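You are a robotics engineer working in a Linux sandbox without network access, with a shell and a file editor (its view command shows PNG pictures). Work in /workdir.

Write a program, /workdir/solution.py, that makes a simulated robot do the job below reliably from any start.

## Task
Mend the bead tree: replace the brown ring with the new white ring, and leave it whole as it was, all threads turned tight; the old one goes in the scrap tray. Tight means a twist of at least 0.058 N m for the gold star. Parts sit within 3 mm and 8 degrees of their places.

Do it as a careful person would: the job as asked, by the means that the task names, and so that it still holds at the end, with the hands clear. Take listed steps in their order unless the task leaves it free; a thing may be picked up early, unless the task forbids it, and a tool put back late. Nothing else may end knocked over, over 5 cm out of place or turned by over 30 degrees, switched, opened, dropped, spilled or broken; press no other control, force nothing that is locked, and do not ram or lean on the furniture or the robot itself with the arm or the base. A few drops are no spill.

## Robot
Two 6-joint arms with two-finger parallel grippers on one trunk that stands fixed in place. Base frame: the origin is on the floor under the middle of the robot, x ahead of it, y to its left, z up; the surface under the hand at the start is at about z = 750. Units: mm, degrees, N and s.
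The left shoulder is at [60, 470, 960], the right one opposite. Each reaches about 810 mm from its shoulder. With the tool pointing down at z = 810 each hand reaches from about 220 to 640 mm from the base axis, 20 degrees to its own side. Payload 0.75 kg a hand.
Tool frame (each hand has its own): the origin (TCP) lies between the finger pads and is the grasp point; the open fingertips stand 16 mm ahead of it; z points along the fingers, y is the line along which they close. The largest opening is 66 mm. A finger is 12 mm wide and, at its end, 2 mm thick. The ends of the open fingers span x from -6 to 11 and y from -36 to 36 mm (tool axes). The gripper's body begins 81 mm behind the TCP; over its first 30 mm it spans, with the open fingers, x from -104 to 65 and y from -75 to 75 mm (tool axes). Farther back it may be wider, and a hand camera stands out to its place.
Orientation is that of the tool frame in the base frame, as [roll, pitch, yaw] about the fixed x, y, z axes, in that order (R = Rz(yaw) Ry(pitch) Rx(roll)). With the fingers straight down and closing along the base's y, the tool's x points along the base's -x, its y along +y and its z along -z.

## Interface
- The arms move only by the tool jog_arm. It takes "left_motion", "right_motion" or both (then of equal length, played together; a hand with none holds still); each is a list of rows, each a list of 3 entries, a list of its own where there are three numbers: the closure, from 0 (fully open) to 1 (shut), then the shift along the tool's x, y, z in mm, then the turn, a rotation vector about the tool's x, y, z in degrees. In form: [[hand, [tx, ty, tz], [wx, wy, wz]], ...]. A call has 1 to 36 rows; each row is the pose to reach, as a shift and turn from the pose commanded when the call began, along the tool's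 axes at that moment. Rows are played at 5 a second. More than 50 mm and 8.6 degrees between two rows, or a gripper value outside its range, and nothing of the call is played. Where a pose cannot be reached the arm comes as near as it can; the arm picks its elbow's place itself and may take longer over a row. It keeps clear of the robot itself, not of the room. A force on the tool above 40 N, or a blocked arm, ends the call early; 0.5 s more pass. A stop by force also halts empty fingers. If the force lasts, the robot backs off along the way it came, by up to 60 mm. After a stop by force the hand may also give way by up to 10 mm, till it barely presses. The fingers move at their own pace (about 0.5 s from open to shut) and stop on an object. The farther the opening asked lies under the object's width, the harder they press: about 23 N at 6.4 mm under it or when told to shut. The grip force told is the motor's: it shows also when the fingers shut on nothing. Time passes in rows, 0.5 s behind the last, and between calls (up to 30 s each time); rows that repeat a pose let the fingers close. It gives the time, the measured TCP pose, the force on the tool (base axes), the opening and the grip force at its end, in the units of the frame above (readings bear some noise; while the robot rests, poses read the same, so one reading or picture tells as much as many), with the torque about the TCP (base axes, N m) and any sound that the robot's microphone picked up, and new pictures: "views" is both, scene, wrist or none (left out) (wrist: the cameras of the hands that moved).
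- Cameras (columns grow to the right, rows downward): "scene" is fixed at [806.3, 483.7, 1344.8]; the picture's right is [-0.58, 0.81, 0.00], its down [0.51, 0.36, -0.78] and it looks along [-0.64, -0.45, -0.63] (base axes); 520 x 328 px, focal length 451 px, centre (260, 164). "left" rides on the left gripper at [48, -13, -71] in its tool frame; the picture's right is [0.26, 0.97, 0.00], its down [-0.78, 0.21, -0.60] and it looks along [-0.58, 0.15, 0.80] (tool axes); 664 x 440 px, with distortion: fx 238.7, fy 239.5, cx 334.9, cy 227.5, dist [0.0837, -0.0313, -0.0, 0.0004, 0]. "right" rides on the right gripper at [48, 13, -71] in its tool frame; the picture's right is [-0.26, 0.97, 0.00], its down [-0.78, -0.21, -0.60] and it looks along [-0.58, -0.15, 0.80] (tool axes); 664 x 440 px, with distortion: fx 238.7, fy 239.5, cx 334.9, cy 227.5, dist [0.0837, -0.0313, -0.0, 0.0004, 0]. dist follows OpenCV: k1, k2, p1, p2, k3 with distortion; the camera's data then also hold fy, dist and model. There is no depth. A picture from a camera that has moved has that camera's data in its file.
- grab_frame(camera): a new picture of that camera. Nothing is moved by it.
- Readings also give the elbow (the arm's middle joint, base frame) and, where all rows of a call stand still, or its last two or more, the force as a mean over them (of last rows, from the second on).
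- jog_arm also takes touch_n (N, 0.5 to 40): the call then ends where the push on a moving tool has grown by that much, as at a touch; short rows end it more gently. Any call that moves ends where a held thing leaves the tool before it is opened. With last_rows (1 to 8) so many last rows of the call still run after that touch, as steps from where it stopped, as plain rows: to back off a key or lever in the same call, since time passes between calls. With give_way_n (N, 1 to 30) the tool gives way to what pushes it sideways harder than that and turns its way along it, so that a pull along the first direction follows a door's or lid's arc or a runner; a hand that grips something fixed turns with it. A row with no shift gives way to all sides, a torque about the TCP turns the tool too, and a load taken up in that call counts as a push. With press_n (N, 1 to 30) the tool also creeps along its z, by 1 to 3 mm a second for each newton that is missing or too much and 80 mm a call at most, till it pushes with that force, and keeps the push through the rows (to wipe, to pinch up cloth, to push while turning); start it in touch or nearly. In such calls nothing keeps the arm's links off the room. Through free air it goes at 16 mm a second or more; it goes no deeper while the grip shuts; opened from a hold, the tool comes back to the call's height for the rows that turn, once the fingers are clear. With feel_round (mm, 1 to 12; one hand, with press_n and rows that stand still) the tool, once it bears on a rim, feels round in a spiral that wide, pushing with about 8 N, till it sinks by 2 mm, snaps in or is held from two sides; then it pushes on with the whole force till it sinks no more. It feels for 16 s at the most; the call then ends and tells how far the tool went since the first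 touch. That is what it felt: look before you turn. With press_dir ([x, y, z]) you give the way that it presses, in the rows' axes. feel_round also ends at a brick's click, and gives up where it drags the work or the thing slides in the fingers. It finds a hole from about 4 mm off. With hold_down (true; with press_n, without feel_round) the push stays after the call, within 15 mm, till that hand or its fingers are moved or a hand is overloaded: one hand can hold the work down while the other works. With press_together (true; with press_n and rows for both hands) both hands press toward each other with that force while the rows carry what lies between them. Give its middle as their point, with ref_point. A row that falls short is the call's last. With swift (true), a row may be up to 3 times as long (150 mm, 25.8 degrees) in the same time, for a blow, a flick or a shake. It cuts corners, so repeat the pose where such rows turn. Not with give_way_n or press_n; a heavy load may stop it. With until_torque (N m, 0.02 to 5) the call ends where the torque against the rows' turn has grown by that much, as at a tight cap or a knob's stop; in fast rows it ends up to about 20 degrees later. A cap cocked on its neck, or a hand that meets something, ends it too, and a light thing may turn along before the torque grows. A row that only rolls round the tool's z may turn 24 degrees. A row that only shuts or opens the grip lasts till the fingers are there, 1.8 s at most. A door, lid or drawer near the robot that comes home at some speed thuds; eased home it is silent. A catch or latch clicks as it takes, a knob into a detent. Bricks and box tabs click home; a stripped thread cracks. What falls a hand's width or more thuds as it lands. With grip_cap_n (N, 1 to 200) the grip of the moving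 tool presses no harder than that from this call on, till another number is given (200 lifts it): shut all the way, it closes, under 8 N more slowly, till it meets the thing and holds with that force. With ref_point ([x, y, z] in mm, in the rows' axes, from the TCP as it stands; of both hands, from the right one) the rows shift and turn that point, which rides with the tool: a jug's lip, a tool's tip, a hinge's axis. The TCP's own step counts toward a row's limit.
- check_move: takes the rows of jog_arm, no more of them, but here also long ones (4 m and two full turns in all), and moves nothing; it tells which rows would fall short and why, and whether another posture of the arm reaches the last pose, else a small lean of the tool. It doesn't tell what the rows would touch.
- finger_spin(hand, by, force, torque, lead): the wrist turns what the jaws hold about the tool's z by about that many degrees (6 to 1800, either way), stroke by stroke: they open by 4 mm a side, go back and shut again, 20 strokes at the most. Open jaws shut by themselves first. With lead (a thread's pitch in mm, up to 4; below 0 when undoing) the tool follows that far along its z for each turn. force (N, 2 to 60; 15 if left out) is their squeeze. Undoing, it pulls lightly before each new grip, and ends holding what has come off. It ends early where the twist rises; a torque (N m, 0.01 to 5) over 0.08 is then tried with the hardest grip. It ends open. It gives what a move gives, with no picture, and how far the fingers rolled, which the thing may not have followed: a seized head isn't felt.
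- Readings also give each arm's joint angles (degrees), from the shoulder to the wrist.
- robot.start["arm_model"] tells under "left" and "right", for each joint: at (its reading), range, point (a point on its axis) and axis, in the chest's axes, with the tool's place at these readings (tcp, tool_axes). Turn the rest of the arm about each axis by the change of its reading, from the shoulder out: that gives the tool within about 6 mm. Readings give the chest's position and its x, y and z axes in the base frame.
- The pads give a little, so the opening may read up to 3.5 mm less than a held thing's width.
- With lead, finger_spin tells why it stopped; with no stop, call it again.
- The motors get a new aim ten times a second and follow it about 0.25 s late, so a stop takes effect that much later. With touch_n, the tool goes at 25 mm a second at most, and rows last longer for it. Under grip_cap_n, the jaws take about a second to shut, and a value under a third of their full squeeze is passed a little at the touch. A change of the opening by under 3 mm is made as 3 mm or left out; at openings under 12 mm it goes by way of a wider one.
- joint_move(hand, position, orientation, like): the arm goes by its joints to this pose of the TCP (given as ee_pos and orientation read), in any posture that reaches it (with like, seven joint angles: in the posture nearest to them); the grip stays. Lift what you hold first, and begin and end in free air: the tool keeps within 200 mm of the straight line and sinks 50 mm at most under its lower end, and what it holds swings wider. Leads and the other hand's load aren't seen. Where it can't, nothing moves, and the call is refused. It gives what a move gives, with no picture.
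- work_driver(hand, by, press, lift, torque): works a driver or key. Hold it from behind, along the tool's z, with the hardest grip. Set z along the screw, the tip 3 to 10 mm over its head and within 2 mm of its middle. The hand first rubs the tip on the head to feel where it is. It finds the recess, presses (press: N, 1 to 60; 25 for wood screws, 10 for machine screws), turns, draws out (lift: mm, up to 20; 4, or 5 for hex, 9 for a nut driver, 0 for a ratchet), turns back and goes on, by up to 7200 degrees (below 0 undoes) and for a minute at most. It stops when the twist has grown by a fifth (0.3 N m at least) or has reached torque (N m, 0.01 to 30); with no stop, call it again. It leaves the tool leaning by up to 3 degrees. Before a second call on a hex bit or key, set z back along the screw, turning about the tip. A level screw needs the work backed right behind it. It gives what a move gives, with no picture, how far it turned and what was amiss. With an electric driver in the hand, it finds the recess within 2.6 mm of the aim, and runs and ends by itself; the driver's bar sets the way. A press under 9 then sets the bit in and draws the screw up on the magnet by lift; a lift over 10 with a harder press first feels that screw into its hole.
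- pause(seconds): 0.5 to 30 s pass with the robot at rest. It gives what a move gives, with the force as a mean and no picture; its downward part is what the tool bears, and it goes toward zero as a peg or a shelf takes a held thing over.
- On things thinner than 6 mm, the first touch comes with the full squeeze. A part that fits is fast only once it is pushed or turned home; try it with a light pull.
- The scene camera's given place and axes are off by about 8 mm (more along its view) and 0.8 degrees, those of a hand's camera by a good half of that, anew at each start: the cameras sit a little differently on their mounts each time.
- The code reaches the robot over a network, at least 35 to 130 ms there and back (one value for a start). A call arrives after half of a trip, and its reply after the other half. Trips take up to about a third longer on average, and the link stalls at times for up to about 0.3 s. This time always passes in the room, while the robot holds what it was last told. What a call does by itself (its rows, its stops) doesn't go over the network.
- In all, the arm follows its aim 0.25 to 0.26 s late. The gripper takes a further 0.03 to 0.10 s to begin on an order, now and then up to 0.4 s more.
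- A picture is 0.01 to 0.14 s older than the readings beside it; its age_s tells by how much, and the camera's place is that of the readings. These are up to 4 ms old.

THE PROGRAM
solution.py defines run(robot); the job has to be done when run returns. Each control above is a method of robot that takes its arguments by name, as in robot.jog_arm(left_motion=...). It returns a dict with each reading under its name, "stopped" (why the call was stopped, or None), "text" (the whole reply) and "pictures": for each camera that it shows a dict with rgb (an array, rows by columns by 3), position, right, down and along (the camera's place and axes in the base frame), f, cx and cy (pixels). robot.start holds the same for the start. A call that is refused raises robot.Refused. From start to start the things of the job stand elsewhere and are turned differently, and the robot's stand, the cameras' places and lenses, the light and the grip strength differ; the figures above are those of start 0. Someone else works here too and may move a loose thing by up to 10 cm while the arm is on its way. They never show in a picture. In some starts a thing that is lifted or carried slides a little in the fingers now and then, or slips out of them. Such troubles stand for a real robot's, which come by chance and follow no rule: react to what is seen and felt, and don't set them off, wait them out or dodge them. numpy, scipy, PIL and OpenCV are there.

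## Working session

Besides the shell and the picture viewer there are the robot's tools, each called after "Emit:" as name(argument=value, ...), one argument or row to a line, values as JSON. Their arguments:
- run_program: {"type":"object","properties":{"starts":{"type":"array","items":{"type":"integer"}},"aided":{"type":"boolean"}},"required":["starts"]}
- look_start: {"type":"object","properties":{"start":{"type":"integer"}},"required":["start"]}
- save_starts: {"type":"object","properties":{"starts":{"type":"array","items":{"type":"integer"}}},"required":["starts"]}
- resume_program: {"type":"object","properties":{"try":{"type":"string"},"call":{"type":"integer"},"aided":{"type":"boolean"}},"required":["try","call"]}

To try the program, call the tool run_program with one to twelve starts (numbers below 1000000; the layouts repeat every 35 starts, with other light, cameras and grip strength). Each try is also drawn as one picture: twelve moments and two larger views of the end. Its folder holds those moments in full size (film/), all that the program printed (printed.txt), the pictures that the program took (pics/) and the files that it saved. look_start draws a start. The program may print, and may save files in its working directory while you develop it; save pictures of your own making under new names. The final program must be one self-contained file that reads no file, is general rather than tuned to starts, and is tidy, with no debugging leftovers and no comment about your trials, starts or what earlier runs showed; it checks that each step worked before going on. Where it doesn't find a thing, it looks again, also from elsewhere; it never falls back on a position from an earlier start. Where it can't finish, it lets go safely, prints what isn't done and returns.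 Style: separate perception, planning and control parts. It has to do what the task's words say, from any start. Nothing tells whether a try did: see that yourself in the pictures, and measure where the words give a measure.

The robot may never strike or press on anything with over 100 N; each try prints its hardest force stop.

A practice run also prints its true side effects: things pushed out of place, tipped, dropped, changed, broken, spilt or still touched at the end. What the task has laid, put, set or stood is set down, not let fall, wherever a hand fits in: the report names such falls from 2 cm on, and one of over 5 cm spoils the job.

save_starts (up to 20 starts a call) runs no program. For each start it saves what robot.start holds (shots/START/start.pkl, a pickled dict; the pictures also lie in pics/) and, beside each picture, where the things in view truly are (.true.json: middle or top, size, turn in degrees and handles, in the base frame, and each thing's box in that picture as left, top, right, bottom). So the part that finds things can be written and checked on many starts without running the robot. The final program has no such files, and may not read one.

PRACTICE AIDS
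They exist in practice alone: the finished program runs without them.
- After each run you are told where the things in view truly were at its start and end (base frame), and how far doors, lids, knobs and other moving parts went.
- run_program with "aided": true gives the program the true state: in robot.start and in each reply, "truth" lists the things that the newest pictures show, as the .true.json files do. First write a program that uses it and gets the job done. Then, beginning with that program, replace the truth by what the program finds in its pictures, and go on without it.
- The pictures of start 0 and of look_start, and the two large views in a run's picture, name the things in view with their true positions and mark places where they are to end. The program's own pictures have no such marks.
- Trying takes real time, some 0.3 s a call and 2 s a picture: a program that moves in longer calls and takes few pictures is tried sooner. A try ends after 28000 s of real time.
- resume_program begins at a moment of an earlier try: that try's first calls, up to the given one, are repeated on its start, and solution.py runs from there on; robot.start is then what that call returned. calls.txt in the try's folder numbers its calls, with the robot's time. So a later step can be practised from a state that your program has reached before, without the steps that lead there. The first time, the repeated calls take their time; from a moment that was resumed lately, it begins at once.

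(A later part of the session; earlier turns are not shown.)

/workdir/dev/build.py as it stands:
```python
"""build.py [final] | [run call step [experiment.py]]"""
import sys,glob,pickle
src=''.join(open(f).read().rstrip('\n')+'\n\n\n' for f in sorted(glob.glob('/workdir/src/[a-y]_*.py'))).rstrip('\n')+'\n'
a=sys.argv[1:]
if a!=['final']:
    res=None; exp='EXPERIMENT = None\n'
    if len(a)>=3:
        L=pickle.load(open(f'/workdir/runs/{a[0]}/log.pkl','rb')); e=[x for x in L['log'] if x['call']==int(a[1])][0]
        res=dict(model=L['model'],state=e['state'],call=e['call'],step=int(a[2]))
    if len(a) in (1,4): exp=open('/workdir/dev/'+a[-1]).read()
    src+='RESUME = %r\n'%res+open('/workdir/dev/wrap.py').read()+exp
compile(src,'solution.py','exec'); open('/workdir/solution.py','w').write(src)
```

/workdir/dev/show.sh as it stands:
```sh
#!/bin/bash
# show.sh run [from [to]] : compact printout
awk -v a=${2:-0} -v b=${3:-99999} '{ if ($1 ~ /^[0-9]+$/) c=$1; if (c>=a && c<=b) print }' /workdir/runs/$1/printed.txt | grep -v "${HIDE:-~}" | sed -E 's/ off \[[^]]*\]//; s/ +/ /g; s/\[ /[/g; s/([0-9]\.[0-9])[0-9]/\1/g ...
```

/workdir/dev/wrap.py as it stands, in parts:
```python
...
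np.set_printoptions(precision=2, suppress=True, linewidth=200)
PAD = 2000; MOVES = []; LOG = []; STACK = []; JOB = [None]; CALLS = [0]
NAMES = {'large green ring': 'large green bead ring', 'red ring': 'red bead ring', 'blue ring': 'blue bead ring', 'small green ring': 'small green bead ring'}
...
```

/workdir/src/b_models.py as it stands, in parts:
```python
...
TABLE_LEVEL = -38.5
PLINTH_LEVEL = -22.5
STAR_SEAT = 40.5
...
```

```bash
cd /workdir; HIDE=xx W=130 dev/show.sh 033_start0 | grep -v "fit_loose [a-z]* 0\.[0-5] " | grep -v "~ survey" | head -110
```

```text
 155 256 recover
 159 262 check_top
 161 268 DROPPED star [471, 333, 766] y97 t0
 161 268 find_loose:star
 163 272 ~ fit_loose star 0.8 [470.4 334.3 746.5] [-3.2 -0.4] 
 163 272 ~ fit_loose tipped 0.6 [468.9 339.2 746.5] [-1.8 3.3] 
 163 272 take_from_table:star
 167 283 ~ fit_loose star 0.9 [470.5 336.6 746.5] [-0.6 -0.3] 
 169 287 ~ fit_loose star 0.9 [470.4 336.5 746.5] [-0.2 0.3] 
 171 290 ~ fit_loose star 0.9 [470.4 336.4 746.5] [0.2 0.1] 
 174 294 lowered True felt [0.6 -0.1 ]
 175 295 grip 5.6 [-0.4 0. 33.2] star [471, 333, 767] y97 t1
 177 298 ~ fit_held star 0.9 [468.3 336.8 756.6 ] [1.0 -0.3] 
 177 298 GOT star [-0.4 0.3 33.2 ] star [469, 334, 776] y97 t1
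 182 311 recover
 186 317 check_top
 188 321 DROPPED star [477, 307, 763] y52 t144
 188 321 find_loose:star
 191 326 ~ fit_loose star 0.9 [476.9 306.2 746.5] [-6.1 9.3] 
 191 326 ~ fit_loose tipped 0.7 [480.9 316.4 746.5] [-2.6 2.6] 
 191 326 ~ fit_loose tipped 0.9 [476.2 310.2 746.5] [-1.7 4.1] 
 191 326 take_from_table:star
 195 336 ~ fit_loose tipped 0.9 [476.7 312.2 746.5] [0.8 -0.8] 
 197 340 ~ fit_loose tipped 0.8 [477.4 312.9 746.5] [-0.3 -1.1] 
 199 343 ~ fit_loose tipped 0.7 [477.5 313.2 746.5] [-0.6 -0.6 ] 
 202 347 lowered True felt [0.4 -0.2]
 203 350 find_loose:star
 206 358 ~ fit_loose fallen 0.7 [477.6 321.9 738.6 ] [1.5 0.6] 
 208 362 ~ fit_loose star 0.6 [464.1 323.8 746.5] [5.0 -5.4] 
 208 362 ~ fit_loose fallen 0.9 [479.4 323.2 739.7] [1.2 2.3] 
 208 362 take_from_table:star
 212 372 ~ fit_loose fallen 0.9 [476.8 323.7 749.4] [1.5 3.6] 
 214 376 ~ fit_loose fallen 0.8 [476.5 323.8 750.5] [2.3 3.9] 
 216 379 ~ fit_loose fallen 0.8 [476.4 323.7 751.5] [2.5 4.3] 
 220 385 lowered False felt [1.0 0.0]
 221 386 grip 27.1 [5.0 0. 14.9] star [472, 326, 756] y96 t95
 223 389 ~ fit_held fallen 0.7 [474.8 331.1 762.6] [1.0 5.8] 
 223 389 stand_up
 235 418 ~ fit_held fallen 0.8 [424.5 488.9 786.0] [0.6 -0.8] 
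 235 418 lay
 241 426 lowered False felt [1.3 0.1]
 241 426 release [425.5 489.0 750.4] table 746.6 star [428, 483, 758] y-158 t96
 245 432 ~ fit_loose fallen 0.9 [425.0 491.2 752.1] [1.6 4.1] 
 249 438 ~ fit_loose fallen 0.8 [437.0 487.2 755.0] [-3.3 -2.5] 
 251 443 ~ fit_loose fallen 0.7 [435.3 489.7 757.0] [-3.4 2.0] 
 253 446 ~ fit_loose fallen 0.8 [434.8 489.9 757.9] [-4.6 2.2] 
 263 458 lowered False felt [1.1 0.2]
 264 460 grip 26.7 [-3.5 0. 14.1] star [430, 486, 756] y-163 t98
 266 463 ~ fit_held fallen 0.7 [437.7 490.1 772.0] [-5.2 3.9] 
 275 480 lowered False felt [1.1 0.2]
 275 480 release [397.1 611.2 772.4] table 746.6 star [404, 597, 768] y-171 t19
 278 485 find_loose:star
 281 494 ~ fit_loose star 0.9 [403.9 587.1 746.5] [-2.0 2.0] 
 281 494 ~ fit_loose tipped 0.6 [411.5 588.3 746.5] [0.0 2. ] 
 281 494 ~ fit_loose tipped 0.7 [404.9 587.9 746.5] [2.3 1.4] 
 281 494 take_from_table:star
 285 503 ~ fit_loose star 0.9 [401.0 591.0 746.5] [0.3 -0.1] 
 287 506 ~ fit_loose star 0.9 [401.4 591.4 746.5] [0.9 -0.0] 
 289 510 ~ fit_loose star 0.9 [401.3 591.6 746.5] [-0.4 -0.6] 
 293 515 lowered True felt [0.4 0.0]
 294 516 grip 5.6 [-1.5 0. 33.1 ] star [400, 593, 767] y-173 t0
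 296 519 ~ fit_held star 0.7 [399.9 590.4 761.7] [-2.9 -0.3] 
 296 519 GOT star [-1.1 0.0 31.5] star [399, 592, 780] y-173 t0
 300 529 recover
 304 534 check_top
 307 538 DROPPED star [489, 222, 786] y179 t0
 307 538 find_loose:star
 310 545 ~ fit_loose star 0.7 [492.9 226. 746.5] [0.7 -2.1] 
 310 545 ~ fit_loose tipped 0.6 [501.1 227. 746.5] [1.3 -4.8] 
 310 545 ~ fit_loose tipped 0.8 [495.2 224.8 746.6 ] [3.7 1.6] 
 310 545 take_from_table:star
Trying again: the star is not where it was
 314 559 recover
 316 563 find_loose:star
 319 572 ~ fit_loose star 0.7 [492.8 225.2 746.5] [-2.2 2.6] 
 319 572 ~ fit_loose tipped 0.8 [494.2 226.5 746.5] [5.2 -2.6] 
 319 572 take_from_table:star
Trying again: the star is not where it was
 327 593 recover
 329 597 find_loose:star
 331 605 ~ fit_loose star 0.7 [493. 225.5 746.6] [5.2 -2.0] 
 331 605 ~ fit_loose tipped 0.6 [501.5 226.8 746.5] [0.9 -4.8] 
 331 605 ~ fit_loose tipped 0.7 [494.9 225.9 746.5] [4.6 -2.6] 
 331 605 take_from_table:star
 335 619 ~ fit_loose tipped 0.6 [478.5 225.4 746.5] [-0.3 1.0] 
Trying again: the star is not where it was
 337 623 recover
 339 627 find_loose:star
 342 636 ~ fit_loose star 0.8 [493.0 225.0 746.5] [-0.6 2.0] 
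 342 636 ~ fit_loose tipped 0.6 [502.2 224.5 746.5] [0.5 3.4] 
 342 636 ~ fit_loose tipped 0.8 [494.9 226.1 746.5] [4.2 -2.5] 
 342 636 take_from_table:star
Trying again: the star is not where it was
 346 650 recover
 348 654 find_loose:star
 351 663 ~ fit_loose star 0.8 [492.4 225.3 746.5] [0.3 -0.5] 
 351 663 ~ fit_loose tipped 0.7 [494.6 225.6 746.5] [3.9 -1.5] 
 351 663 take_from_table:star
 355 677 ~ fit_loose star 0.7 [478.5 226.1 746.5] [-2.4 -3.6] 
Trying again: the star is not where it was
 359 684 recover
 361 688 find_loose:star
 364 698 ~ fit_loose star 0.8 [493.0 225.2 746.5] [-0.3 1.8] 
 364 698 ~ fit_loose tipped 0.6 [500.4 226.9 746.5] [2.4 -4.1] 
 364 698 ~ fit_loose tipped 0.8 [495.3 224.8 746.5] [2.2 1.7] 
 364 698 take_from_table:star
Trying again: the star is not where it was
 368 711 recover
 370 715 find_loose:star
 373 724 ~ fit_loose star 0.7 [492.6 224.7 746.5] [-2.2 2.2] 
```

```bash
cd /workdir; sed -i 's/^PLINTH_LEVEL = -22.5/PLINTH_LEVEL = -19.5/' src/b_models.py; python3 dev/build.py; grep -h "Trying again" runs/0[0-2]*/printed.txt runs/030*/printed.txt | cut -c1-80 | sort | uniq -c | sort -rn | head; sed -i 's/^PAD = 2000/PAD = 600/' dev/wrap.py; grep -n PAD dev/wrap.py | cut -c1-80
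```

```text
      8 Trying again: the fingers missed the gold star
      2 Trying again: stopped in row 7 (left hand): the force on the tool passed its lim
      2 Trying again: stopped in row 5 (left hand): the force on the tool passed its lim
      1 Trying again: the tree is not where it was
      1 Trying again: the fingers missed the brown ring
      1 Trying again: the brown ring finds no level place
      1 Trying again: stopped in row 8 (left hand): the force on the tool passed its lim
      1 Trying again: stopped in row 7 (left hand): the held thing left the tool; the co
      1 Trying again: stopped in row 3 (left hand): the force on the tool passed its lim
      1 Trying again: stopped in row 15 (left hand): the force on the tool passed its li
5:PAD = 600; MOVES = []; LOG = []; STACK = []; JOB = [None]; CALLS = [0]
104:        print(' ' * PAD)
```

Emit:
run_program(
  starts=[23,34,15,11,5,6,7,8,10,12,13,16],
  aided=true,
)

```text
start 23: the program ran to its end; ended at 1259 s after 743 calls; force stops 0; side effects: none; picture: runs/034_start23/film.png
truly, at the start (base frame, mm): large green bead ring middle [440.0, 20.0, 788.0], turned -90.0 degrees; white ring middle [444.0, 116.0, 754.0], turned -24.0 degrees; red bead ring middle [440.0, 20.0, 806.0], turned -90.0 degrees; blue bead ring middle [440.0, 20.0, 815.0], turned -90.0 degrees; small green bead ring middle [440.0, 20.0, 824.0], turned -90.0 degrees; gold star middle [440.0, 20.0, 845.0], turned -90.0 degrees; brown ring middle [440.0, 20.0, 797.0], turned -90.0 degrees; scrap tray top [360.0, -130.0, 754.0], turned -90.0 degrees; scrap tray middle [360.0, -130.0, 760.0], turned -90.0 degrees; black marble plinth middle [440.0, 20.0, 793.0], turned -90.0 degrees; tare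 key middle [544.0, 259.0, 768.0], slid to -0.0 (shut 0.0, open 2.0); bead sorting dish middle [570.0, 70.0, 763.0], turned -90.0 degrees; bead spoon middle [535.0, -70.0, 757.0], turned -85.0 degrees; steel weighing cup middle [610.0, 175.0, 770.0], turned -90.0 degrees; gram scale middle [598.0, 300.0, 761.0], turned -90.0 degrees; big-eye needle middle [684.0, -117.0, 860.0], turned -120.0 degrees
truly, at the end (base frame, mm): large green bead ring middle [426.0, 30.0, 788.0], turned -88.0 degrees; white ring middle [426.0, 29.0, 797.0], turned 62.0 degrees; red bead ring middle [426.0, 30.0, 806.0], turned -92.0 degrees; blue bead ring middle [426.0, 29.0, 815.0], turned -93.0 degrees; small green bead ring middle [426.0, 29.0, 824.0], turned -94.0 degrees; gold star middle [427.0, 29.0, 845.0], turned -117.0 degrees; brown ring middle [360.0, -132.0, 758.0], turned -89.0 degrees; scrap tray top [360.0, -128.0, 754.0], turned -90.0 degrees; yellow polishing cloth middle [373.0, 558.0, 751.0], its own corners [[280.0, 647.0, 751.0], [283.0, 470.0, 752.0], [461.0, 472.0, 753.0], [457.0, 649.0, 751.0]], 100% lying open; navy gift box lid middle [560.0, -485.0, 777.0], turned -90.0 degrees; tare key middle [544.0, 259.0, 768.0], slid to -0.0 (shut 0.0, open 2.0); scrap tray middle [360.0, -128.0, 760.0], turned -90.0 degrees; navy gift box middle [560.0, -485.0, 765.0], turned -90.0 degrees; zip bag with fine gold chain middle [589.0, -308.0, 751.0], turned -90.0 degrees; gram scale middle [598.0, 300.0, 761.0], turned -90.0 degrees; zip bag with fine gold chain mouth middle [633.0, -306.0, 751.0], turned to -0.0 degrees (shut -60.0, open 60.0)
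truly, parts that move: tare key slides from 0 (shut) to 2 (open) mm: -0 at the start, -0 to -0 on the way, -0 at the end; zip bag with fine gold chain mouth turns from -60 (shut) to 60 (open) degrees: -0 at the start, -0 to -0 on the way, -0 at the end
he amount asked; the commanded pose is now the measured one q [ 48.  53.   0.  44.   5.  84. 106.] F [0.1, 0.5, 0.5]
 736 1244   turned 90 True z 40.5 hd 3 q6 106 gold st [427, 29, 845] y-117 t0 | black m [427, 29, 793] y-90 t0
 741 1253      ~ survey  0.76 [429.55  35.61 785.86] [0.52 0.29] 0.8 0.7 0.7 0.8 0.8 0.7
 741 1253   ~survey True [430.48  36.13 785.99] lean [ 0.61 -3.24 -0.02] off [ 0.21  0.19 -0.67 -0.14  0.28  0.3  -0.02  0.03  0.08 -0.1   0.04 -0.1 ] black m [427, 29, 793] y-90 t0

start 34: the program ran to its end; ended at 1407 s after 844 calls; force stops 0; side effects: none; picture: runs/034_start34/film.png
truly, at the start (base frame, mm): large green bead ring middle [440.0, -30.0, 788.0], turned -90.0 degrees; white ring middle [416.0, 88.0, 754.0], turned 37.0 degrees; red bead ring middle [440.0, -30.0, 806.0], turned -90.0 degrees; blue bead ring middle [440.0, -30.0, 815.0], turned -90.0 degrees; small green bead ring middle [440.0, -30.0, 824.0], turned -90.0 degrees; gold star middle [440.0, -30.0, 845.0], turned -90.0 degrees; brown ring middle [440.0, -30.0, 797.0], turned -90.0 degrees; scrap tray top [360.0, -180.0, 754.0], turned -90.0 degrees; black marble plinth middle [440.0, -30.0, 793.0], turned -90.0 degrees; tare key middle [544.0, 209.0, 768.0], slid to -0.0 (shut 0.0, open 2.0); bead sorting dish middle [570.0, 20.0, 763.0], turned -90.0 degrees; steel weighing cup middle [610.0, 125.0, 770.0], turned -90.0 degrees; scrap tray middle [360.0, -180.0, 760.0], turned -90.0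 degrees; bead spoon middle [535.0, -120.0, 757.0], turned -85.0 degrees; gram scale middle [598.0, 250.0, 761.0], turned -90.0 degrees; big-eye needle middle [684.0, -167.0, 860.0], turned -120.0 degrees
truly, at the end (base frame, mm): large green bead ring middle [435.0, -33.0, 788.0], turned -90.0 degrees; white ring middle [434.0, -33.0, 797.0], turned 0.0 degrees; red bead ring middle [434.0, -33.0, 806.0], turned -91.0 degrees; blue bead ring middle [435.0, -32.0, 815.0], turned -99.0 degrees; small green bead ring middle [435.0, -32.0, 824.0], turned -90.0 degrees; gold star middle [434.0, -32.0, 845.0], turned 141.0 degrees; brown ring middle [360.0, -182.0, 758.0], turned -99.0 degrees; scrap tray top [361.0, -182.0, 754.0], turned -91.0 degrees; yellow polishing cloth middle [373.0, 508.0, 751.0], its own corners [[280.0, 597.0, 751.0], [284.0, 420.0, 752.0], [461.0, 422.0, 753.0], [457.0, 599.0, 751.0]], 100% lying open; scrap tray middle [361.0, -182.0, 760.0], turned -91.0 degrees; display board middle [550.0, 450.0, 750.0], turned -86.0 degrees; navy gift box lid middle [560.0, -535.0, 777.0], turned -90.0 degrees; tare key middle [544.0, 209.0, 768.0], slid to -0.0 (shut 0.0, open 2.0); zip bag with fine gold chain middle [589.0, -358.0, 751.0], turned -90.0 degrees; navy gift box middle [560.0, -535.0, 765.0], turned -90.0 degrees; gram scale middle [598.0, 250.0, 761.0], turned -90.0 degrees
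truly, parts that move: tare key slides from 0 (shut) to 2 (open) mm: -0 at the start, -0 to -0 on the way, -0 at the end; zip bag with fine gold chain mouth turns from -60 (shut) to 60 (open) degrees: -0 at the start, -0 to -0 on the way, -0 at the end; big zip bag with gold chain middle turns from -60 (shut) to 60 (open) degrees: 0.1 at the start, 0.1 to 0.1 on the way, 0.1 at the end; big zip bag with gold chain neck turns from -60 (shut) to 60 (open) degrees: -0.1 at the start, -0.1 to -0.1 on the way, -0.1 at the end
0.8 0.8
 825 1375   ~track [410.82 -63.36 786.38] 
 828 1380       ~ track  0.71 [410.4  -63.37 786.25] [-0. -0.] 0.8 0.5 0.7 0.8 0.7 0.7
 828 1380    ~track [410.4  -63.37 786.25] 
 836 1392   lowered False felt [1.34 0.69]
 841 1400      ~ survey  0.72 [435.06 -34.02 786.28] [ 0.04 -0.2 ] 0.7 0.6 0.7 0.7 0.8 0.8
 841 1400   ~survey True [435.13 -34.38 786.29] lean [-1.53  0.14  0.  ] off [ 0.31 -0.17 -0.91  0.01  0.2  -0.25  0.38 -0.08  0.27  0.06 -0.09  0.15] black m [434, -32, 793] y-89 t0

start 15: the program ran to its end; ended at 1079 s after 639 calls; force stops 0; side effects: none; picture: runs/034_start15/film.png
truly, at the start (base frame, mm): large green bead ring middle [440.0, 20.0, 788.0], turned -90.0 degrees; white ring middle [371.0, 129.0, 754.0], turned 152.0 degrees; red bead ring middle [440.0, 20.0, 806.0], turned -90.0 degrees; blue bead ring middle [440.0, 20.0, 815.0], turned -90.0 degrees; small green bead ring middle [440.0, 20.0, 824.0], turned -90.0 degrees; gold star middle [440.0, 20.0, 845.0], turned -90.0 degrees; brown ring middle [440.0, 20.0, 797.0], turned -90.0 degrees; scrap tray top [360.0, -130.0, 754.0], turned -90.0 degrees; scrap tray middle [360.0, -130.0, 760.0], turned -90.0 degrees; black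 marble plinth middle [440.0, 20.0, 793.0], turned -90.0 degrees; bead spoon middle [535.0, -70.0, 757.0], turned -85.0 degrees; tare key middle [544.0, 259.0, 768.0], slid to -0.0 (shut 0.0, open 2.0); big-eye needle middle [684.0, -117.0, 860.0], turned -120.0 degrees; bead sorting dish middle [570.0, 70.0, 763.0], turned -90.0 degrees; zip bag with fine gold chain middle [589.0, -308.0, 751.0], turned -90.0 degrees; steel weighing cup middle [610.0, 175.0, 770.0], turned -90.0 degrees
truly, at the end (base frame, mm): large green bead ring middle [436.0, 53.0, 788.0], turned -93.0 degrees; white ring middle [368.0, 135.0, 754.0], turned 154.0 degrees; red bead ring middle [436.0, 53.0, 806.0], turned -93.0 degrees; blue bead ring middle [436.0, 53.0, 815.0], turned -93.0 degrees; small green bead ring middle [436.0, 53.0, 824.0], turned -93.0 degrees; gold star middle [329.0, 222.0, 755.0], turned -102.0 degrees; brown ring middle [436.0, 53.0, 797.0], turned -93.0 degrees; scrap tray top [360.0, -130.0, 754.0], turned -90.0 degrees; yellow polishing cloth middle [373.0, 558.0, 751.0], its own corners [[280.0, 647.0, 751.0], [284.0, 470.0, 752.0], [461.0, 472.0, 753.0], [457.0, 649.0, 751.0]], 100% lying open; navy gift box lid middle [560.0, -485.0, 777.0], turned -90.0 degrees; scrap tray middle [360.0, -130.0, 760.0], turned -90.0 degrees; navy gift box middle [560.0, -485.0, 765.0], turned -90.0 degrees; zip bag with fine gold chain middle [589.0, -308.0, 751.0], turned -90.0 degrees; zip bag with fine gold chain mouth middle [633.0, -306.0, 751.0], turned to -0.0 degrees (shut -60.0, open 60.0); black marble plinth middle [436.0, 53.0, 793.0], turned -93.0 degrees
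truly, parts that move: tare key slides from 0 (shut) to 2 (open) mm: -0 at the start, -0 to -0 on the way, -0 at the end; zip bag with fine gold chain mouth turns from -60 (shut) to 60 (open) degrees: -0 at the start, -0 to -0 on the way, -0 at the end
tting on the red ring, putting on the blue ring, putting on the small green ring, screwing the gold star on tight, sliding the tree back.
 622 1049  spot [332.   208.   752.86]
 622 1049  set_down
 625 1055     ~ fit_held fallen 0.78 [332.29 207.21 791.31] [-0.44  0.3 ] 
 625 1055   lay
 633 1066    lowered False felt [1.14 0.7 ]
 633 1066    release [330.42 208.68 746.39] table 752.9 gold st [328, 222, 756] y-102 t94
 637 1072      ~ fit_loose fallen 0.79 [330.52 208.6  748.84] [-1.01 -0.04]

start 11: the program ran to its end; ended at 1360 s after 802 calls; force stops 0; side effects: none; picture: runs/034_start11/film.png
truly, at the start (base frame, mm): large green bead ring middle [540.0, 120.0, 788.0], turned -90.0 degrees; white ring middle [484.0, 328.0, 754.0], turned 60.0 degrees; red bead ring middle [540.0, 120.0, 806.0], turned -90.0 degrees; blue bead ring middle [540.0, 120.0, 815.0], turned -90.0 degrees; small green bead ring middle [540.0, 120.0, 824.0], turned -90.0 degrees; gold star middle [540.0, 120.0, 845.0], turned -90.0 degrees; brown ring middle [540.0, 120.0, 797.0], turned -90.0 degrees; scrap tray top [460.0, -30.0, 754.0], turned -90.0 degrees; scrap tray middle [460.0, -30.0, 760.0], turned -90.0 degrees; black marble plinth middle [540.0, 120.0, 793.0], turned -90.0 degrees; bead spoon middle [635.0, 30.0, 757.0], turned -85.0 degrees; zip bag with fine gold chain middle [689.0, -208.0, 751.0], turned -90.0 degrees
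truly, at the end (base frame, mm): large green bead ring middle [534.0, 157.0, 788.0], turned -91.0 degrees; white ring middle [533.0, 157.0, 797.0], turned 59.0 degrees; red bead ring middle [533.0, 157.0, 806.0], turned -100.0 degrees; blue bead ring middle [534.0, 157.0, 815.0], turned -95.0 degrees; small green bead ring middle [534.0, 157.0, 824.0], turned -96.0 degrees; gold star middle [534.0, 157.0, 845.0], turned -42.0 degrees; brown ring middle [458.0, -33.0, 758.0], turned -96.0 degrees; scrap tray top [460.0, -29.0, 754.0], turned -90.0 degrees; black marble plinth middle [534.0, 157.0, 793.0], turned -91.0 degrees; navy gift box lid middle [660.0, -385.0, 777.0], turned -90.0 degrees; yellow polishing cloth middle [473.0, 658.0, 751.0], its own corners [[380.0, 747.0, 751.0], [384.0, 569.0, 752.0], [561.0, 572.0, 753.0], [557.0, 749.0, 751.0]], 100% lying open; navy gift box middle [660.0, -385.0, 765.0], turned -90.0 degrees
truly, parts that move: tare key slides from 0 (shut) to 2 (open) mm: -0 at the start, -0 to -0 on the way, -0 at the end; zip bag with fine gold chain mouth turns from -60 (shut) to 60 (open) degrees: -0 at the start, -0 to -0 on the way, -0 at the end
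8 0.8 0.7
 785 1329   ~track [529.86 191.81 785.03] 
 788 1333       ~ track  0.68 [529.67 192.05 785.54] [-0. -0.] 0.8 0.4 0.7 0.8 0.8 0.6
 788 1333    ~track [529.67 192.05 785.54] 
 794 1344   lowered False felt [1.04 0.41]
 799 1353      ~ survey  0.77 [537.15 159.43 784.86] [0.3  0.22] 0.8 0.6 0.7 0.9 0.8 0.8
 799 1353   ~survey True [537.68 159.82 784.97] lean [-1.6  -2.64 -0.01] off [ 0.86  0.03 -0.64 -0.12  0.17  0.02  0.   -0.07 -0.01  0.19 -0.14 -0.02] black m [534, 157, 793] y-91 t0

start 5: the program ran to its end; ended at 1297 s after 791 calls; force stops 0; side effects: none; picture: runs/034_start5/film.png
truly, at the start (base frame, mm): large green bead ring middle [540.0, 170.0, 788.0], turned -90.0 degrees; white ring middle [411.0, 365.0, 754.0], turned 93.0 degrees; red bead ring middle [540.0, 170.0, 806.0], turned -90.0 degrees; blue bead ring middle [540.0, 170.0, 815.0], turned -90.0 degrees; small green bead ring middle [540.0, 170.0, 824.0], turned -90.0 degrees; gold star middle [540.0, 170.0, 845.0], turned -90.0 degrees; brown ring middle [540.0, 170.0, 797.0], turned -90.0 degrees; scrap tray top [460.0, 20.0, 754.0], turned -90.0 degrees; scrap tray middle [460.0, 20.0, 760.0], turned -90.0 degrees; black marble plinth middle [540.0, 170.0, 793.0], turned -90.0 degrees; tare key middle [644.0, 409.0, 768.0], slid to -0.0 (shut 0.0, open 2.0); bead sorting dish middle [670.0, 220.0, 763.0], turned -90.0 degrees; steel weighing cup middle [710.0, 325.0, 770.0], turned -90.0 degrees; bead spoon middle [635.0, 80.0, 757.0], turned -85.0 degrees; gram scale middle [698.0, 450.0, 761.0], turned -90.0 degrees; zip bag with fine gold chain middle [689.0, -158.0, 751.0], turned -90.0 degrees
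truly, at the end (base frame, mm): large green bead ring middle [547.0, 179.0, 788.0], turned -89.0 degrees; white ring middle [546.0, 179.0, 797.0], turned 96.0 degrees; red bead ring middle [546.0, 178.0, 806.0], turned -88.0 degrees; blue bead ring middle [546.0, 178.0, 815.0], turned -79.0 degrees; small green bead ring middle [546.0, 178.0, 824.0], turned -75.0 degrees; gold star middle [546.0, 178.0, 845.0], turned -43.0 degrees; brown ring middle [457.0, 20.0, 758.0], turned -90.0 degrees; scrap tray top [461.0, 22.0, 754.0], turned -90.0 degrees; black marble plinth middle [546.0, 178.0, 793.0], turned -89.0 degrees; navy gift box lid middle [660.0, -335.0, 777.0], turned -90.0 degrees; navy gift box middle [660.0, -335.0, 765.0], turned -90.0 degrees
truly, parts that move: tare key slides from 0 (shut) to 2 (open) mm: -0 at the start, -0 to -0 on the way, -0 at the end; zip bag with fine gold chain mouth turns from -60 (shut) to 60 (open) degrees: -0 at the start, -0 to -0 on the way, -0 at the end
 0.8 0.9 0.6
 777 1272   ~track [531.7  206.72 785.35] 
 780 1276       ~ track  0.70 [531.76 206.56 785.96] [ 0. -0.] 0.8 0.5 0.7 0.8 0.8 0.6
 780 1276    ~track [531.76 206.56 785.96] 
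 783 1283   lowered False felt [1.14 0.52]
 788 1291      ~ survey  0.75 [545.94 180.6  784.82] [0.31 0.03] 0.8 0.7 0.7 0.8 0.8 0.7
 788 1291   ~survey True [546.48 180.66 784.92] lean [ 1.5 -0.8  0. ] off [ 0.97  0.23 -0.64 -0.06  0.37 -0.09 -0.05 -0.17 -0.16 -0.01 -0.17  0.03] black m [546, 178, 793] y-89 t0

start 6: the program ran to its end; ended at 1116 s after 658 calls; force stops 0; side effects: none; picture: runs/034_start6/film.png
truly, at the start (base frame, mm): large green bead ring middle [390.0, 120.0, 788.0], turned -90.0 degrees; white ring middle [314.0, 116.0, 754.0], turned 73.0 degrees; red bead ring middle [390.0, 120.0, 806.0], turned -90.0 degrees; blue bead ring middle [390.0, 120.0, 815.0], turned -90.0 degrees; small green bead ring middle [390.0, 120.0, 824.0], turned -90.0 degrees; gold star middle [390.0, 120.0, 845.0], turned -90.0 degrees; brown ring middle [390.0, 120.0, 797.0], turned -90.0 degrees; scrap tray top [310.0, -30.0, 754.0], turned -90.0 degrees; scrap tray middle [310.0, -30.0, 760.0], turned -90.0 degrees; bead spoon middle [485.0, 30.0, 757.0], turned -85.0 degrees; black marble plinth middle [390.0, 120.0, 793.0], turned -90.0 degrees; big-eye needle middle [634.0, -17.0, 860.0], turned -120.0 degrees; zip bag with fine gold chain middle [539.0, -208.0, 751.0], turned -90.0 degrees; pearl stringing needle middle [642.0, -11.0, 831.0], turned -120.0 degrees; zip bag with silver chain middle [597.0, -73.0, 752.0], turned -90.0 degrees; tare key middle [494.0, 359.0, 768.0], slid to -0.0 (shut 0.0, open 2.0)
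truly, at the end (base frame, mm): large green bead ring middle [378.0, 129.0, 788.0], turned -91.0 degrees; white ring middle [377.0, 129.0, 797.0], turned 59.0 degrees; red bead ring middle [377.0, 129.0, 806.0], turned -92.0 degrees; blue bead ring middle [377.0, 129.0, 815.0], turned -89.0 degrees; small green bead ring middle [377.0, 129.0, 824.0], turned -94.0 degrees; gold star middle [378.0, 129.0, 845.0], turned -54.0 degrees; brown ring middle [308.0, -31.0, 758.0], turned -88.0 degrees; scrap tray top [310.0, -30.0, 754.0], turned -90.0 degrees; navy gift box lid middle [510.0, -385.0, 777.0], turned -90.0 degrees; navy gift box middle [510.0, -385.0, 765.0], turned -90.0 degrees; gram scale middle [548.0, 400.0, 761.0], turned -90.0 degrees; black marble plinth middle [378.0, 129.0, 793.0], turned -91.0 degrees; steel weighing cup middle [560.0, 275.0, 770.0], turned -90.0 degrees; zip bag with fine gold chain middle [539.0, -208.0, 751.0], turned -90.0 degrees; bead sorting dish middle [520.0, 170.0, 763.0], turned -90.0 degrees; yellow polishing cloth middle [323.0, 658.0, 751.0], its own corners [[230.0, 747.0, 751.0], [234.0, 570.0, 752.0], [411.0, 572.0, 753.0], [407.0, 749.0, 751.0]], 100% lying open
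truly, parts that move: tare key slides from 0 (shut) to 2 (open) mm: -0 at the start, -0 to -0 on the way, -0 at the end
unt asked; the commanded pose is now the measured one q [ 47.  29.   0.  87.  -1.  64. -10.] F [-0.5, -0.1, 0.2]
 650 1102   turned 90 True z 40.6 hd 1 q6 -10 gold st [378, 129, 845] y-52 t0 | black m [378, 129, 793] y-89 t0
 655 1110      ~ survey  0.77 [378.46 128.31 784.78] [-0.35  0.08] 0.8 0.7 0.7 0.9 0.9 0.7
 655 1110   ~survey True [377.84 128.45 784.7 ] lean [-0.54  0.29  0.  ] off [ 0.59  0.19 -0.79 -0.27  0.01  0.03 -0.18 -0.01  0.16  0.17  0.08 -0.04] black m [378, 129, 793] y-91 t0

start 7: the program ran to its end; ended at 1213 s after 716 calls; force stops 0; side effects: none; picture: runs/034_start7/film.png
truly, at the start (base frame, mm): large green bead ring middle [440.0, 20.0, 788.0], turned -90.0 degrees; white ring middle [340.0, 186.0, 754.0], turned 141.0 degrees; red bead ring middle [440.0, 20.0, 806.0], turned -90.0 degrees; blue bead ring middle [440.0, 20.0, 815.0], turned -90.0 degrees; small green bead ring middle [440.0, 20.0, 824.0], turned -90.0 degrees; gold star middle [440.0, 20.0, 845.0], turned -90.0 degrees; brown ring middle [440.0, 20.0, 797.0], turned -90.0 degrees; scrap tray top [360.0, -130.0, 754.0], turned -90.0 degrees; black marble plinth middle [440.0, 20.0, 793.0], turned -90.0 degrees; scrap tray middle [360.0, -130.0, 760.0], turned -90.0 degrees; tare key middle [544.0, 259.0, 768.0], slid to -0.0 (shut 0.0, open 2.0); bead sorting dish middle [570.0, 70.0, 763.0], turned -90.0 degrees; steel weighing cup middle [610.0, 175.0, 770.0], turned -90.0 degrees; gram scale middle [598.0, 300.0, 761.0], turned -90.0 degrees; bead spoon middle [535.0, -70.0, 757.0], turned -85.0 degrees; big-eye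 needle middle [684.0, -117.0, 860.0], turned -120.0 degrees
truly, at the end (base frame, mm): large green bead ring middle [441.0, 32.0, 788.0], turned -89.0 degrees; white ring middle [441.0, 32.0, 797.0], turned 141.0 degrees; red bead ring middle [441.0, 32.0, 806.0], turned -89.0 degrees; blue bead ring middle [441.0, 32.0, 815.0], turned -89.0 degrees; small green bead ring middle [441.0, 32.0, 824.0], turned -90.0 degrees; gold star middle [441.0, 32.0, 845.0], turned -55.0 degrees; brown ring middle [359.0, -138.0, 758.0], turned -83.0 degrees; scrap tray top [360.0, -130.0, 754.0], turned -90.0 degrees; yellow polishing cloth middle [373.0, 558.0, 751.0], its own corners [[280.0, 647.0, 751.0], [284.0, 470.0, 752.0], [461.0, 472.0, 753.0], [457.0, 649.0, 751.0]], 100% lying open; navy gift box lid middle [560.0, -485.0, 777.0], turned -90.0 degrees; tare key middle [544.0, 259.0, 768.0], slid to -0.0 (shut 0.0, open 2.0); scrap tray middle [360.0, -130.0, 760.0], turned -90.0 degrees; navy gift box middle [560.0, -485.0, 765.0], turned -90.0 degrees; display board middle [550.0, 500.0, 750.0], turned -86.0 degrees; zip bag with fine gold chain middle [589.0, -308.0, 751.0], turned -90.0 degrees; gram scale middle [598.0, 300.0, 761.0], turned -90.0 degrees
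truly, parts that move: tare key slides from 0 (shut) to 2 (open) mm: -0 at the start, -0 to -0 on the way, -0 at the end; zip bag with fine gold chain mouth turns from -60 (shut) to 60 (open) degrees: -0 at the start, -0 to -0 on the way, -0 at the end
 0.8 0.6
 695 1177   ~track [423.75  74.62 784.79] 
 698 1182       ~ track  0.69 [423.98  74.23 785.12] [ 0. -0.] 0.8 0.4 0.7 0.8 0.8 0.5
 698 1182    ~track [423.98  74.23 785.12] 
 708 1198   lowered False felt [1.01 0.91]
 713 1206      ~ survey  0.75 [439.9   30.89 784.73] [ 0.06 -0.18] 0.8 0.6 0.7 0.8 0.7 0.9
 713 1206   ~survey True [440.    30.57 784.74] lean [-0.76  1.04 -0.  ] off [ 0.33  0.07 -0.63 -0.28  0.19  0.25  0.01 -0.13  0.47  0.03 -0.13  0.02] black m [441, 32, 793] y-89 t0

start 8: the program ran to its end; ended at 1138 s after 660 calls; force stops 0; side effects: none; picture: runs/034_start8/film.png
truly, at the start (base frame, mm): large green bead ring middle [440.0, 70.0, 788.0], turned -90.0 degrees; white ring middle [481.0, 258.0, 754.0], turned -79.0 degrees; red bead ring middle [440.0, 70.0, 806.0], turned -90.0 degrees; blue bead ring middle [440.0, 70.0, 815.0], turned -90.0 degrees; small green bead ring middle [440.0, 70.0, 824.0], turned -90.0 degrees; gold star middle [440.0, 70.0, 845.0], turned -90.0 degrees; brown ring middle [440.0, 70.0, 797.0], turned -90.0 degrees; scrap tray top [360.0, -80.0, 754.0], turned -90.0 degrees; scrap tray middle [360.0, -80.0, 760.0], turned -90.0 degrees; black marble plinth middle [440.0, 70.0, 793.0], turned -90.0 degrees; tare key middle [544.0, 309.0, 768.0], slid to -0.0 (shut 0.0, open 2.0); bead sorting dish middle [570.0, 120.0, 763.0], turned -90.0 degrees; bead spoon middle [535.0, -20.0, 757.0], turned -85.0 degrees; steel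 weighing cup middle [610.0, 225.0, 770.0], turned -90.0 degrees; gram scale middle [598.0, 350.0, 761.0], turned -90.0 degrees; big-eye needle middle [684.0, -67.0, 860.0], turned -120.0 degrees
truly, at the end (base frame, mm): large green bead ring middle [433.0, 78.0, 788.0], turned -87.0 degrees; white ring middle [433.0, 78.0, 797.0], turned -81.0 degrees; red bead ring middle [433.0, 78.0, 806.0], turned -88.0 degrees; blue bead ring middle [433.0, 77.0, 815.0], turned -87.0 degrees; small green bead ring middle [433.0, 77.0, 824.0], turned -87.0 degrees; gold star middle [433.0, 77.0, 845.0], turned -49.0 degrees; brown ring middle [361.0, -86.0, 758.0], turned -82.0 degrees; scrap tray top [362.0, -83.0, 754.0], turned -90.0 degrees; navy gift box lid middle [560.0, -435.0, 777.0], turned -90.0 degrees; yellow polishing cloth middle [373.0, 608.0, 751.0], its own corners [[280.0, 697.0, 751.0], [284.0, 520.0, 752.0], [461.0, 522.0, 753.0], [457.0, 699.0, 751.0]], 100% lying open; navy gift box middle [560.0, -435.0, 765.0], turned -90.0 degrees; gram scale middle [598.0, 350.0, 761.0], turned -90.0 degrees; display board middle [550.0, 550.0, 750.0], turned -86.0 degrees; scrap tray middle [362.0, -83.0, 760.0], turned -90.0 degrees; zip bag with fine gold chain middle [589.0, -258.0, 751.0], turned -90.0 degrees; black marble plinth middle [433.0, 77.0, 793.0], turned -88.0 degrees
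truly, parts that move: tare key slides from 0 (shut) to 2 (open) mm: -0 at the start, -0 to -0 on the way, -0 at the end; zip bag with fine gold chain mouth turns from -60 (shut) to 60 (open) degrees: -0 at the start, -0 to -0 on the way, -0 at the end
grew by the amount asked; the commanded pose is now the measured one q [47. 43.  0. 62.  0. 74. -2.] F [-5.0, 5.7, 0.0]
 652 1123   turned 90 True z 40.6 hd 2 q6 -2 gold st [433, 77, 845] y-49 t0 | black m [433, 77, 793] y-88 t0
 657 1131      ~ survey  0.74 [431.3   76.94 784.64] [ 0.81 -0.17] 0.8 0.7 0.7 0.7 0.9 0.8
 657 1131   ~survey True [432.72  76.64 784.85] lean [0.57 0.22 0.  ] off [ 0.16  0.19 -0.7   0.01  0.52  0.09  0.2  -0.08  0.24 -0.44 -0.15  0.08] black m [433, 77, 793] y-88 t0

start 10: the program ran to its end; ended at 1310 s after 729 calls; force stops 0; side effects: none; picture: runs/034_start10/film.png
truly, at the start (base frame, mm): large green bead ring middle [490.0, 70.0, 788.0], turned -90.0 degrees; white ring middle [481.0, 258.0, 754.0], turned -86.0 degrees; red bead ring middle [490.0, 70.0, 806.0], turned -90.0 degrees; blue bead ring middle [490.0, 70.0, 815.0], turned -90.0 degrees; small green bead ring middle [490.0, 70.0, 824.0], turned -90.0 degrees; gold star middle [490.0, 70.0, 845.0], turned -90.0 degrees; brown ring middle [490.0, 70.0, 797.0], turned -90.0 degrees; scrap tray top [410.0, -80.0, 754.0], turned -90.0 degrees; scrap tray middle [410.0, -80.0, 760.0], turned -90.0 degrees; black marble plinth middle [490.0, 70.0, 793.0], turned -90.0 degrees; bead sorting dish middle [620.0, 120.0, 763.0], turned -90.0 degrees; tare key middle [594.0, 309.0, 768.0], slid to -0.0 (shut 0.0, open 2.0); bead spoon middle [585.0, -20.0, 757.0], turned -85.0 degrees
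truly, at the end (base frame, mm): large green bead ring middle [482.0, 84.0, 788.0], turned -90.0 degrees; white ring middle [482.0, 84.0, 797.0], turned -87.0 degrees; red bead ring middle [482.0, 84.0, 806.0], turned -89.0 degrees; blue bead ring middle [482.0, 84.0, 815.0], turned -84.0 degrees; small green bead ring middle [482.0, 84.0, 824.0], turned -89.0 degrees; gold star middle [482.0, 84.0, 845.0], turned -38.0 degrees; brown ring middle [412.0, -83.0, 758.0], turned -88.0 degrees; scrap tray top [410.0, -80.0, 754.0], turned -90.0 degrees; yellow polishing cloth middle [423.0, 608.0, 751.0], its own corners [[330.0, 697.0, 751.0], [334.0, 519.0, 752.0], [511.0, 522.0, 753.0], [507.0, 699.0, 751.0]], 100% lying open; navy gift box lid middle [610.0, -435.0, 777.0], turned -90.0 degrees; navy gift box middle [610.0, -435.0, 765.0], turned -90.0 degrees; scrap tray middle [410.0, -80.0, 760.0], turned -90.0 degrees; gram scale middle [648.0, 350.0, 761.0], turned -90.0 degrees; black marble plinth middle [482.0, 84.0, 793.0], turned -90.0 degrees; display board middle [600.0, 550.0, 750.0], turned -86.0 degrees; zip bag with fine gold chain middle [639.0, -258.0, 751.0], turned -90.0 degrees
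truly, parts that move: tare key slides from 0 (shut) to 2 (open) mm: -0 at the start, -0 to -0 on the way, -0 at the end; zip bag with fine gold chain mouth turns from -60 (shut) to 60 (open) degrees: -0 at the start, -0 to -0 on the way, -0 at the end
 0.8 0.7
 706 1270   ~track [477.14 130.53 785.08] 
 709 1274       ~ track  0.71 [476.87 130.74 785.41] [-0.  0.] 0.8 0.5 0.7 0.8 0.7 0.6
 709 1274    ~track [476.87 130.74 785.41] 
 721 1293   lowered False felt [1.2  0.23]
 726 1302      ~ survey  0.79 [483.06  85.35 784.73] [-0.02 -0.06] 0.8 0.7 0.8 0.8 0.9 0.8
 726 1302   ~survey True [483.03  85.25 784.72] lean [ 0.06 -1.08 -0.  ] off [ 0.82 -0.06 -0.54  0.09  0.4  -0.17 -0.26  0.21 -0.02 -0.02 -0.15 -0.01] black m [482, 84, 793] y-90 t0

start 12: the program ran to its end; ended at 1115 s after 663 calls; force stops 0; side effects: none; picture: runs/034_start12/film.png
truly, at the start (base frame, mm): large green bead ring middle [390.0, 70.0, 788.0], turned -90.0 degrees; white ring middle [269.0, 155.0, 754.0], turned 70.0 degrees; red bead ring middle [390.0, 70.0, 806.0], turned -90.0 degrees; blue bead ring middle [390.0, 70.0, 815.0], turned -90.0 degrees; small green bead ring middle [390.0, 70.0, 824.0], turned -90.0 degrees; gold star middle [390.0, 70.0, 845.0], turned -90.0 degrees; brown ring middle [390.0, 70.0, 797.0], turned -90.0 degrees; scrap tray top [310.0, -80.0, 754.0], turned -90.0 degrees; tare key middle [494.0, 309.0, 768.0], slid to -0.0 (shut 0.0, open 2.0); steel weighing cup middle [560.0, 225.0, 770.0], turned -90.0 degrees; black marble plinth middle [390.0, 70.0, 793.0], turned -90.0 degrees; bead sorting dish middle [520.0, 120.0, 763.0], turned -90.0 degrees; gram scale middle [548.0, 350.0, 761.0], turned -90.0 degrees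; scrap tray middle [310.0, -80.0, 760.0], turned -90.0 degrees; white pearl pot lid middle [700.0, 310.0, 805.0], turned -90.0 degrees; bead spoon middle [485.0, -20.0, 757.0], turned -85.0 degrees
truly, at the end (base frame, mm): large green bead ring middle [385.0, 82.0, 788.0], turned -90.0 degrees; white ring middle [385.0, 82.0, 797.0], turned 69.0 degrees; red bead ring middle [385.0, 82.0, 806.0], turned -99.0 degrees; blue bead ring middle [386.0, 82.0, 815.0], turned -91.0 degrees; small green bead ring middle [386.0, 82.0, 824.0], turned -91.0 degrees; gold star middle [385.0, 82.0, 845.0], turned -43.0 degrees; brown ring middle [310.0, -82.0, 758.0], turned -84.0 degrees; scrap tray top [310.0, -77.0, 754.0], turned -90.0 degrees; navy gift box lid middle [510.0, -435.0, 777.0], turned -90.0 degrees; tare key middle [494.0, 309.0, 768.0], slid to -0.0 (shut 0.0, open 2.0); navy gift box middle [510.0, -435.0, 765.0], turned -90.0 degrees; gram scale middle [548.0, 350.0, 761.0], turned -90.0 degrees; zip bag with fine gold chain middle [539.0, -258.0, 751.0], turned -90.0 degrees; display board middle [500.0, 550.0, 750.0], turned -86.0 degrees; steel weighing cup middle [560.0, 225.0, 770.0], turned -90.0 degrees; black marble plinth middle [385.0, 82.0, 793.0], turned -89.0 degrees
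truly, parts that move: tare key slides from 0 (shut) to 2 (open) mm: -0 at the start, -0 to -0 on the way, -0 at the end; zip bag with fine gold chain mouth turns from -60 (shut) to 60 (open) degrees: -0 at the start, -0 to -0 on the way, -0 at the end
w by the amount asked; the commanded pose is now the measured one q [50. 38.  0. 72. -2. 73.  9.] F [4.3, -4.0, 2.3]
 655 1100   turned 90 True z 40.6 hd -1 q6 9 gold st [386, 82, 845] y-43 t0 | black m [386, 82, 793] y-90 t0
 660 1108      ~ survey  0.75 [389.51  88.91 784.87] [ 1.15 -0.34] 0.7 0.6 0.7 0.9 0.9 0.8
 660 1108   ~survey True [391.55  88.3  785.16] lean [-0.96 -3.01 -0.04] off [ 0.38 -0.3  -0.47 -0.48  0.43  0.16  0.19  0.05  0.03  0.09 -0.2   0.17] black m [385, 82, 793] y-89 t0

start 13: the program ran to its end; ended at 1481 s after 856 calls; force stops 0; side effects: none; picture: runs/034_start13/film.png
truly, at the start (base frame, mm): large green bead ring middle [540.0, 120.0, 788.0], turned -90.0 degrees; white ring middle [406.0, 185.0, 754.0], turned 133.0 degrees; red bead ring middle [540.0, 120.0, 806.0], turned -90.0 degrees; blue bead ring middle [540.0, 120.0, 815.0], turned -90.0 degrees; small green bead ring middle [540.0, 120.0, 824.0], turned -90.0 degrees; gold star middle [540.0, 120.0, 845.0], turned -90.0 degrees; brown ring middle [540.0, 120.0, 797.0], turned -90.0 degrees; scrap tray top [460.0, -30.0, 754.0], turned -90.0 degrees; scrap tray middle [460.0, -30.0, 760.0], turned -90.0 degrees; black marble plinth middle [540.0, 120.0, 793.0], turned -90.0 degrees; bead spoon middle [635.0, 30.0, 757.0], turned -85.0 degrees; tare key middle [644.0, 359.0, 768.0], slid to -0.0 (shut 0.0, open 2.0)
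truly, at the end (base frame, mm): large green bead ring middle [531.0, 138.0, 788.0], turned -80.0 degrees; white ring middle [531.0, 138.0, 797.0], turned 149.0 degrees; red bead ring middle [531.0, 139.0, 806.0], turned -67.0 degrees; blue bead ring middle [531.0, 139.0, 815.0], turned -79.0 degrees; small green bead ring middle [531.0, 138.0, 824.0], turned -72.0 degrees; gold star middle [531.0, 139.0, 845.0], turned -48.0 degrees; brown ring middle [459.0, -32.0, 758.0], turned -89.0 degrees; scrap tray top [460.0, -27.0, 754.0], turned -90.0 degrees; black marble plinth middle [531.0, 139.0, 793.0], turned -81.0 degrees; navy gift box lid middle [660.0, -385.0, 777.0], turned -90.0 degrees; navy gift box middle [660.0, -385.0, 765.0], turned -90.0 degrees
truly, parts that move: tare key slides from 0 (shut) to 2 (open) mm: -0 at the start, -0 to -0 on the way, -0 at the end; zip bag with fine gold chain mouth turns from -60 (shut) to 60 (open) degrees: -0 at the start, -0 to -0 on the way, -0 at the end
8 0.8 0.6
 841 1451   ~track [515.46 188.8  784.59] 
 844 1456       ~ track  0.68 [515.19 187.98 785.17] [-0. -0.] 0.8 0.5 0.8 0.8 0.7 0.5
 844 1456    ~track [515.19 187.98 785.17] 
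 848 1466   lowered False felt [1.09 0.37]
 853 1474      ~ survey  0.72 [531.06 137.1  785.45] [0.38 0.1 ] 0.7 0.6 0.7 0.9 0.7 0.7
 853 1474   ~survey True [531.73 137.27 785.58] lean [-0.21  0.38 -0.01] off [ 0.5  -0.02 -0.96 -0.21  0.3   0.01  0.07 -0.01  0.13  0.04 -0.02  0.07] black m [531, 139, 793] y-81 t0

start 16: the program ran to its end; ended at 1292 s after 730 calls; force stops 0; side effects: tree foot was pushed out of place; picture: runs/034_start16/film.png
truly, at the start (base frame, mm): large green bead ring middle [440.0, 20.0, 788.0], turned -90.0 degrees; white ring middle [405.0, 215.0, 754.0], turned -153.0 degrees; red bead ring middle [440.0, 20.0, 806.0], turned -90.0 degrees; blue bead ring middle [440.0, 20.0, 815.0], turned -90.0 degrees; small green bead ring middle [440.0, 20.0, 824.0], turned -90.0 degrees; gold star middle [440.0, 20.0, 845.0], turned -90.0 degrees; brown ring middle [440.0, 20.0, 797.0], turned -90.0 degrees; scrap tray top [360.0, -130.0, 754.0], turned -90.0 degrees; black marble plinth middle [440.0, 20.0, 793.0], turned -90.0 degrees; scrap tray middle [360.0, -130.0, 760.0], turned -90.0 degrees; tare key middle [544.0, 259.0, 768.0], slid to -0.0 (shut 0.0, open 2.0); bead sorting dish middle [570.0, 70.0, 763.0], turned -90.0 degrees; steel weighing cup middle [610.0, 175.0, 770.0], turned -90.0 degrees; bead spoon middle [535.0, -70.0, 757.0], turned -85.0 degrees; gram scale middle [598.0, 300.0, 761.0], turned -90.0 degrees
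truly, at the end (base frame, mm): large green bead ring middle [317.0, 128.0, 788.0], turned 104.0 degrees; white ring middle [317.0, 128.0, 797.0], turned 40.0 degrees; red bead ring middle [318.0, 128.0, 806.0], turned 103.0 degrees; blue bead ring middle [318.0, 128.0, 815.0], turned 106.0 degrees; small green bead ring middle [318.0, 128.0, 824.0], turned 105.0 degrees; gold star middle [317.0, 127.0, 849.0], turned 2.0 degrees; brown ring middle [360.0, -130.0, 758.0], turned -88.0 degrees; scrap tray top [360.0, -127.0, 754.0], turned -90.0 degrees; navy gift box lid middle [560.0, -485.0, 777.0], turned -90.0 degrees; scrap tray middle [360.0, -127.0, 760.0], turned -90.0 degrees; navy gift box middle [560.0, -485.0, 765.0], turned -90.0 degrees; zip bag with fine gold chain middle [589.0, -308.0, 751.0], turned -90.0 degrees; yellow polishing cloth middle [373.0, 558.0, 751.0], its own corners [[280.0, 647.0, 751.0], [284.0, 470.0, 752.0], [461.0, 472.0, 753.0], [457.0, 649.0, 751.0]], 100% lying open; zip bag with fine gold chain mouth middle [633.0, -306.0, 751.0], turned to -0.0 degrees (shut -60.0, open 60.0); tare key middle [544.0, 259.0, 768.0], slid to -0.0 (shut 0.0, open 2.0)
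truly, parts that move: tare key slides from 0 (shut) to 2 (open) mm: -0 at the start, -0 to -0 on the way, -0 at the end; zip bag with fine gold chain mouth turns from -60 (shut) to 60 (open) degrees: -0 at the start, -0 to -0 on the way, -0 at the end
y106 t5
 686 1204   find_tree
Giving up: the tree is not to be found. Not done: screwing the gold star on tight, sliding the tree back.
 714 1262  spot [332.   132.   845.06]
 714 1262  set_down
 717 1268     ~ fit_held gold star 0.69 [329.14 133.69 875.98] [-0.88 -0.59] 
 717 1268   lay
 724 1278    lowered False felt [1.5  0.21]
 724 1278    release [328.93 135.72 832.52] table 845.1 gold st [328, 130, 851] y2 t6
 728 1285      ~ fit_loose gold star 0.77 [322.54 133.85 832.51] [-6.81 -2.81]
```

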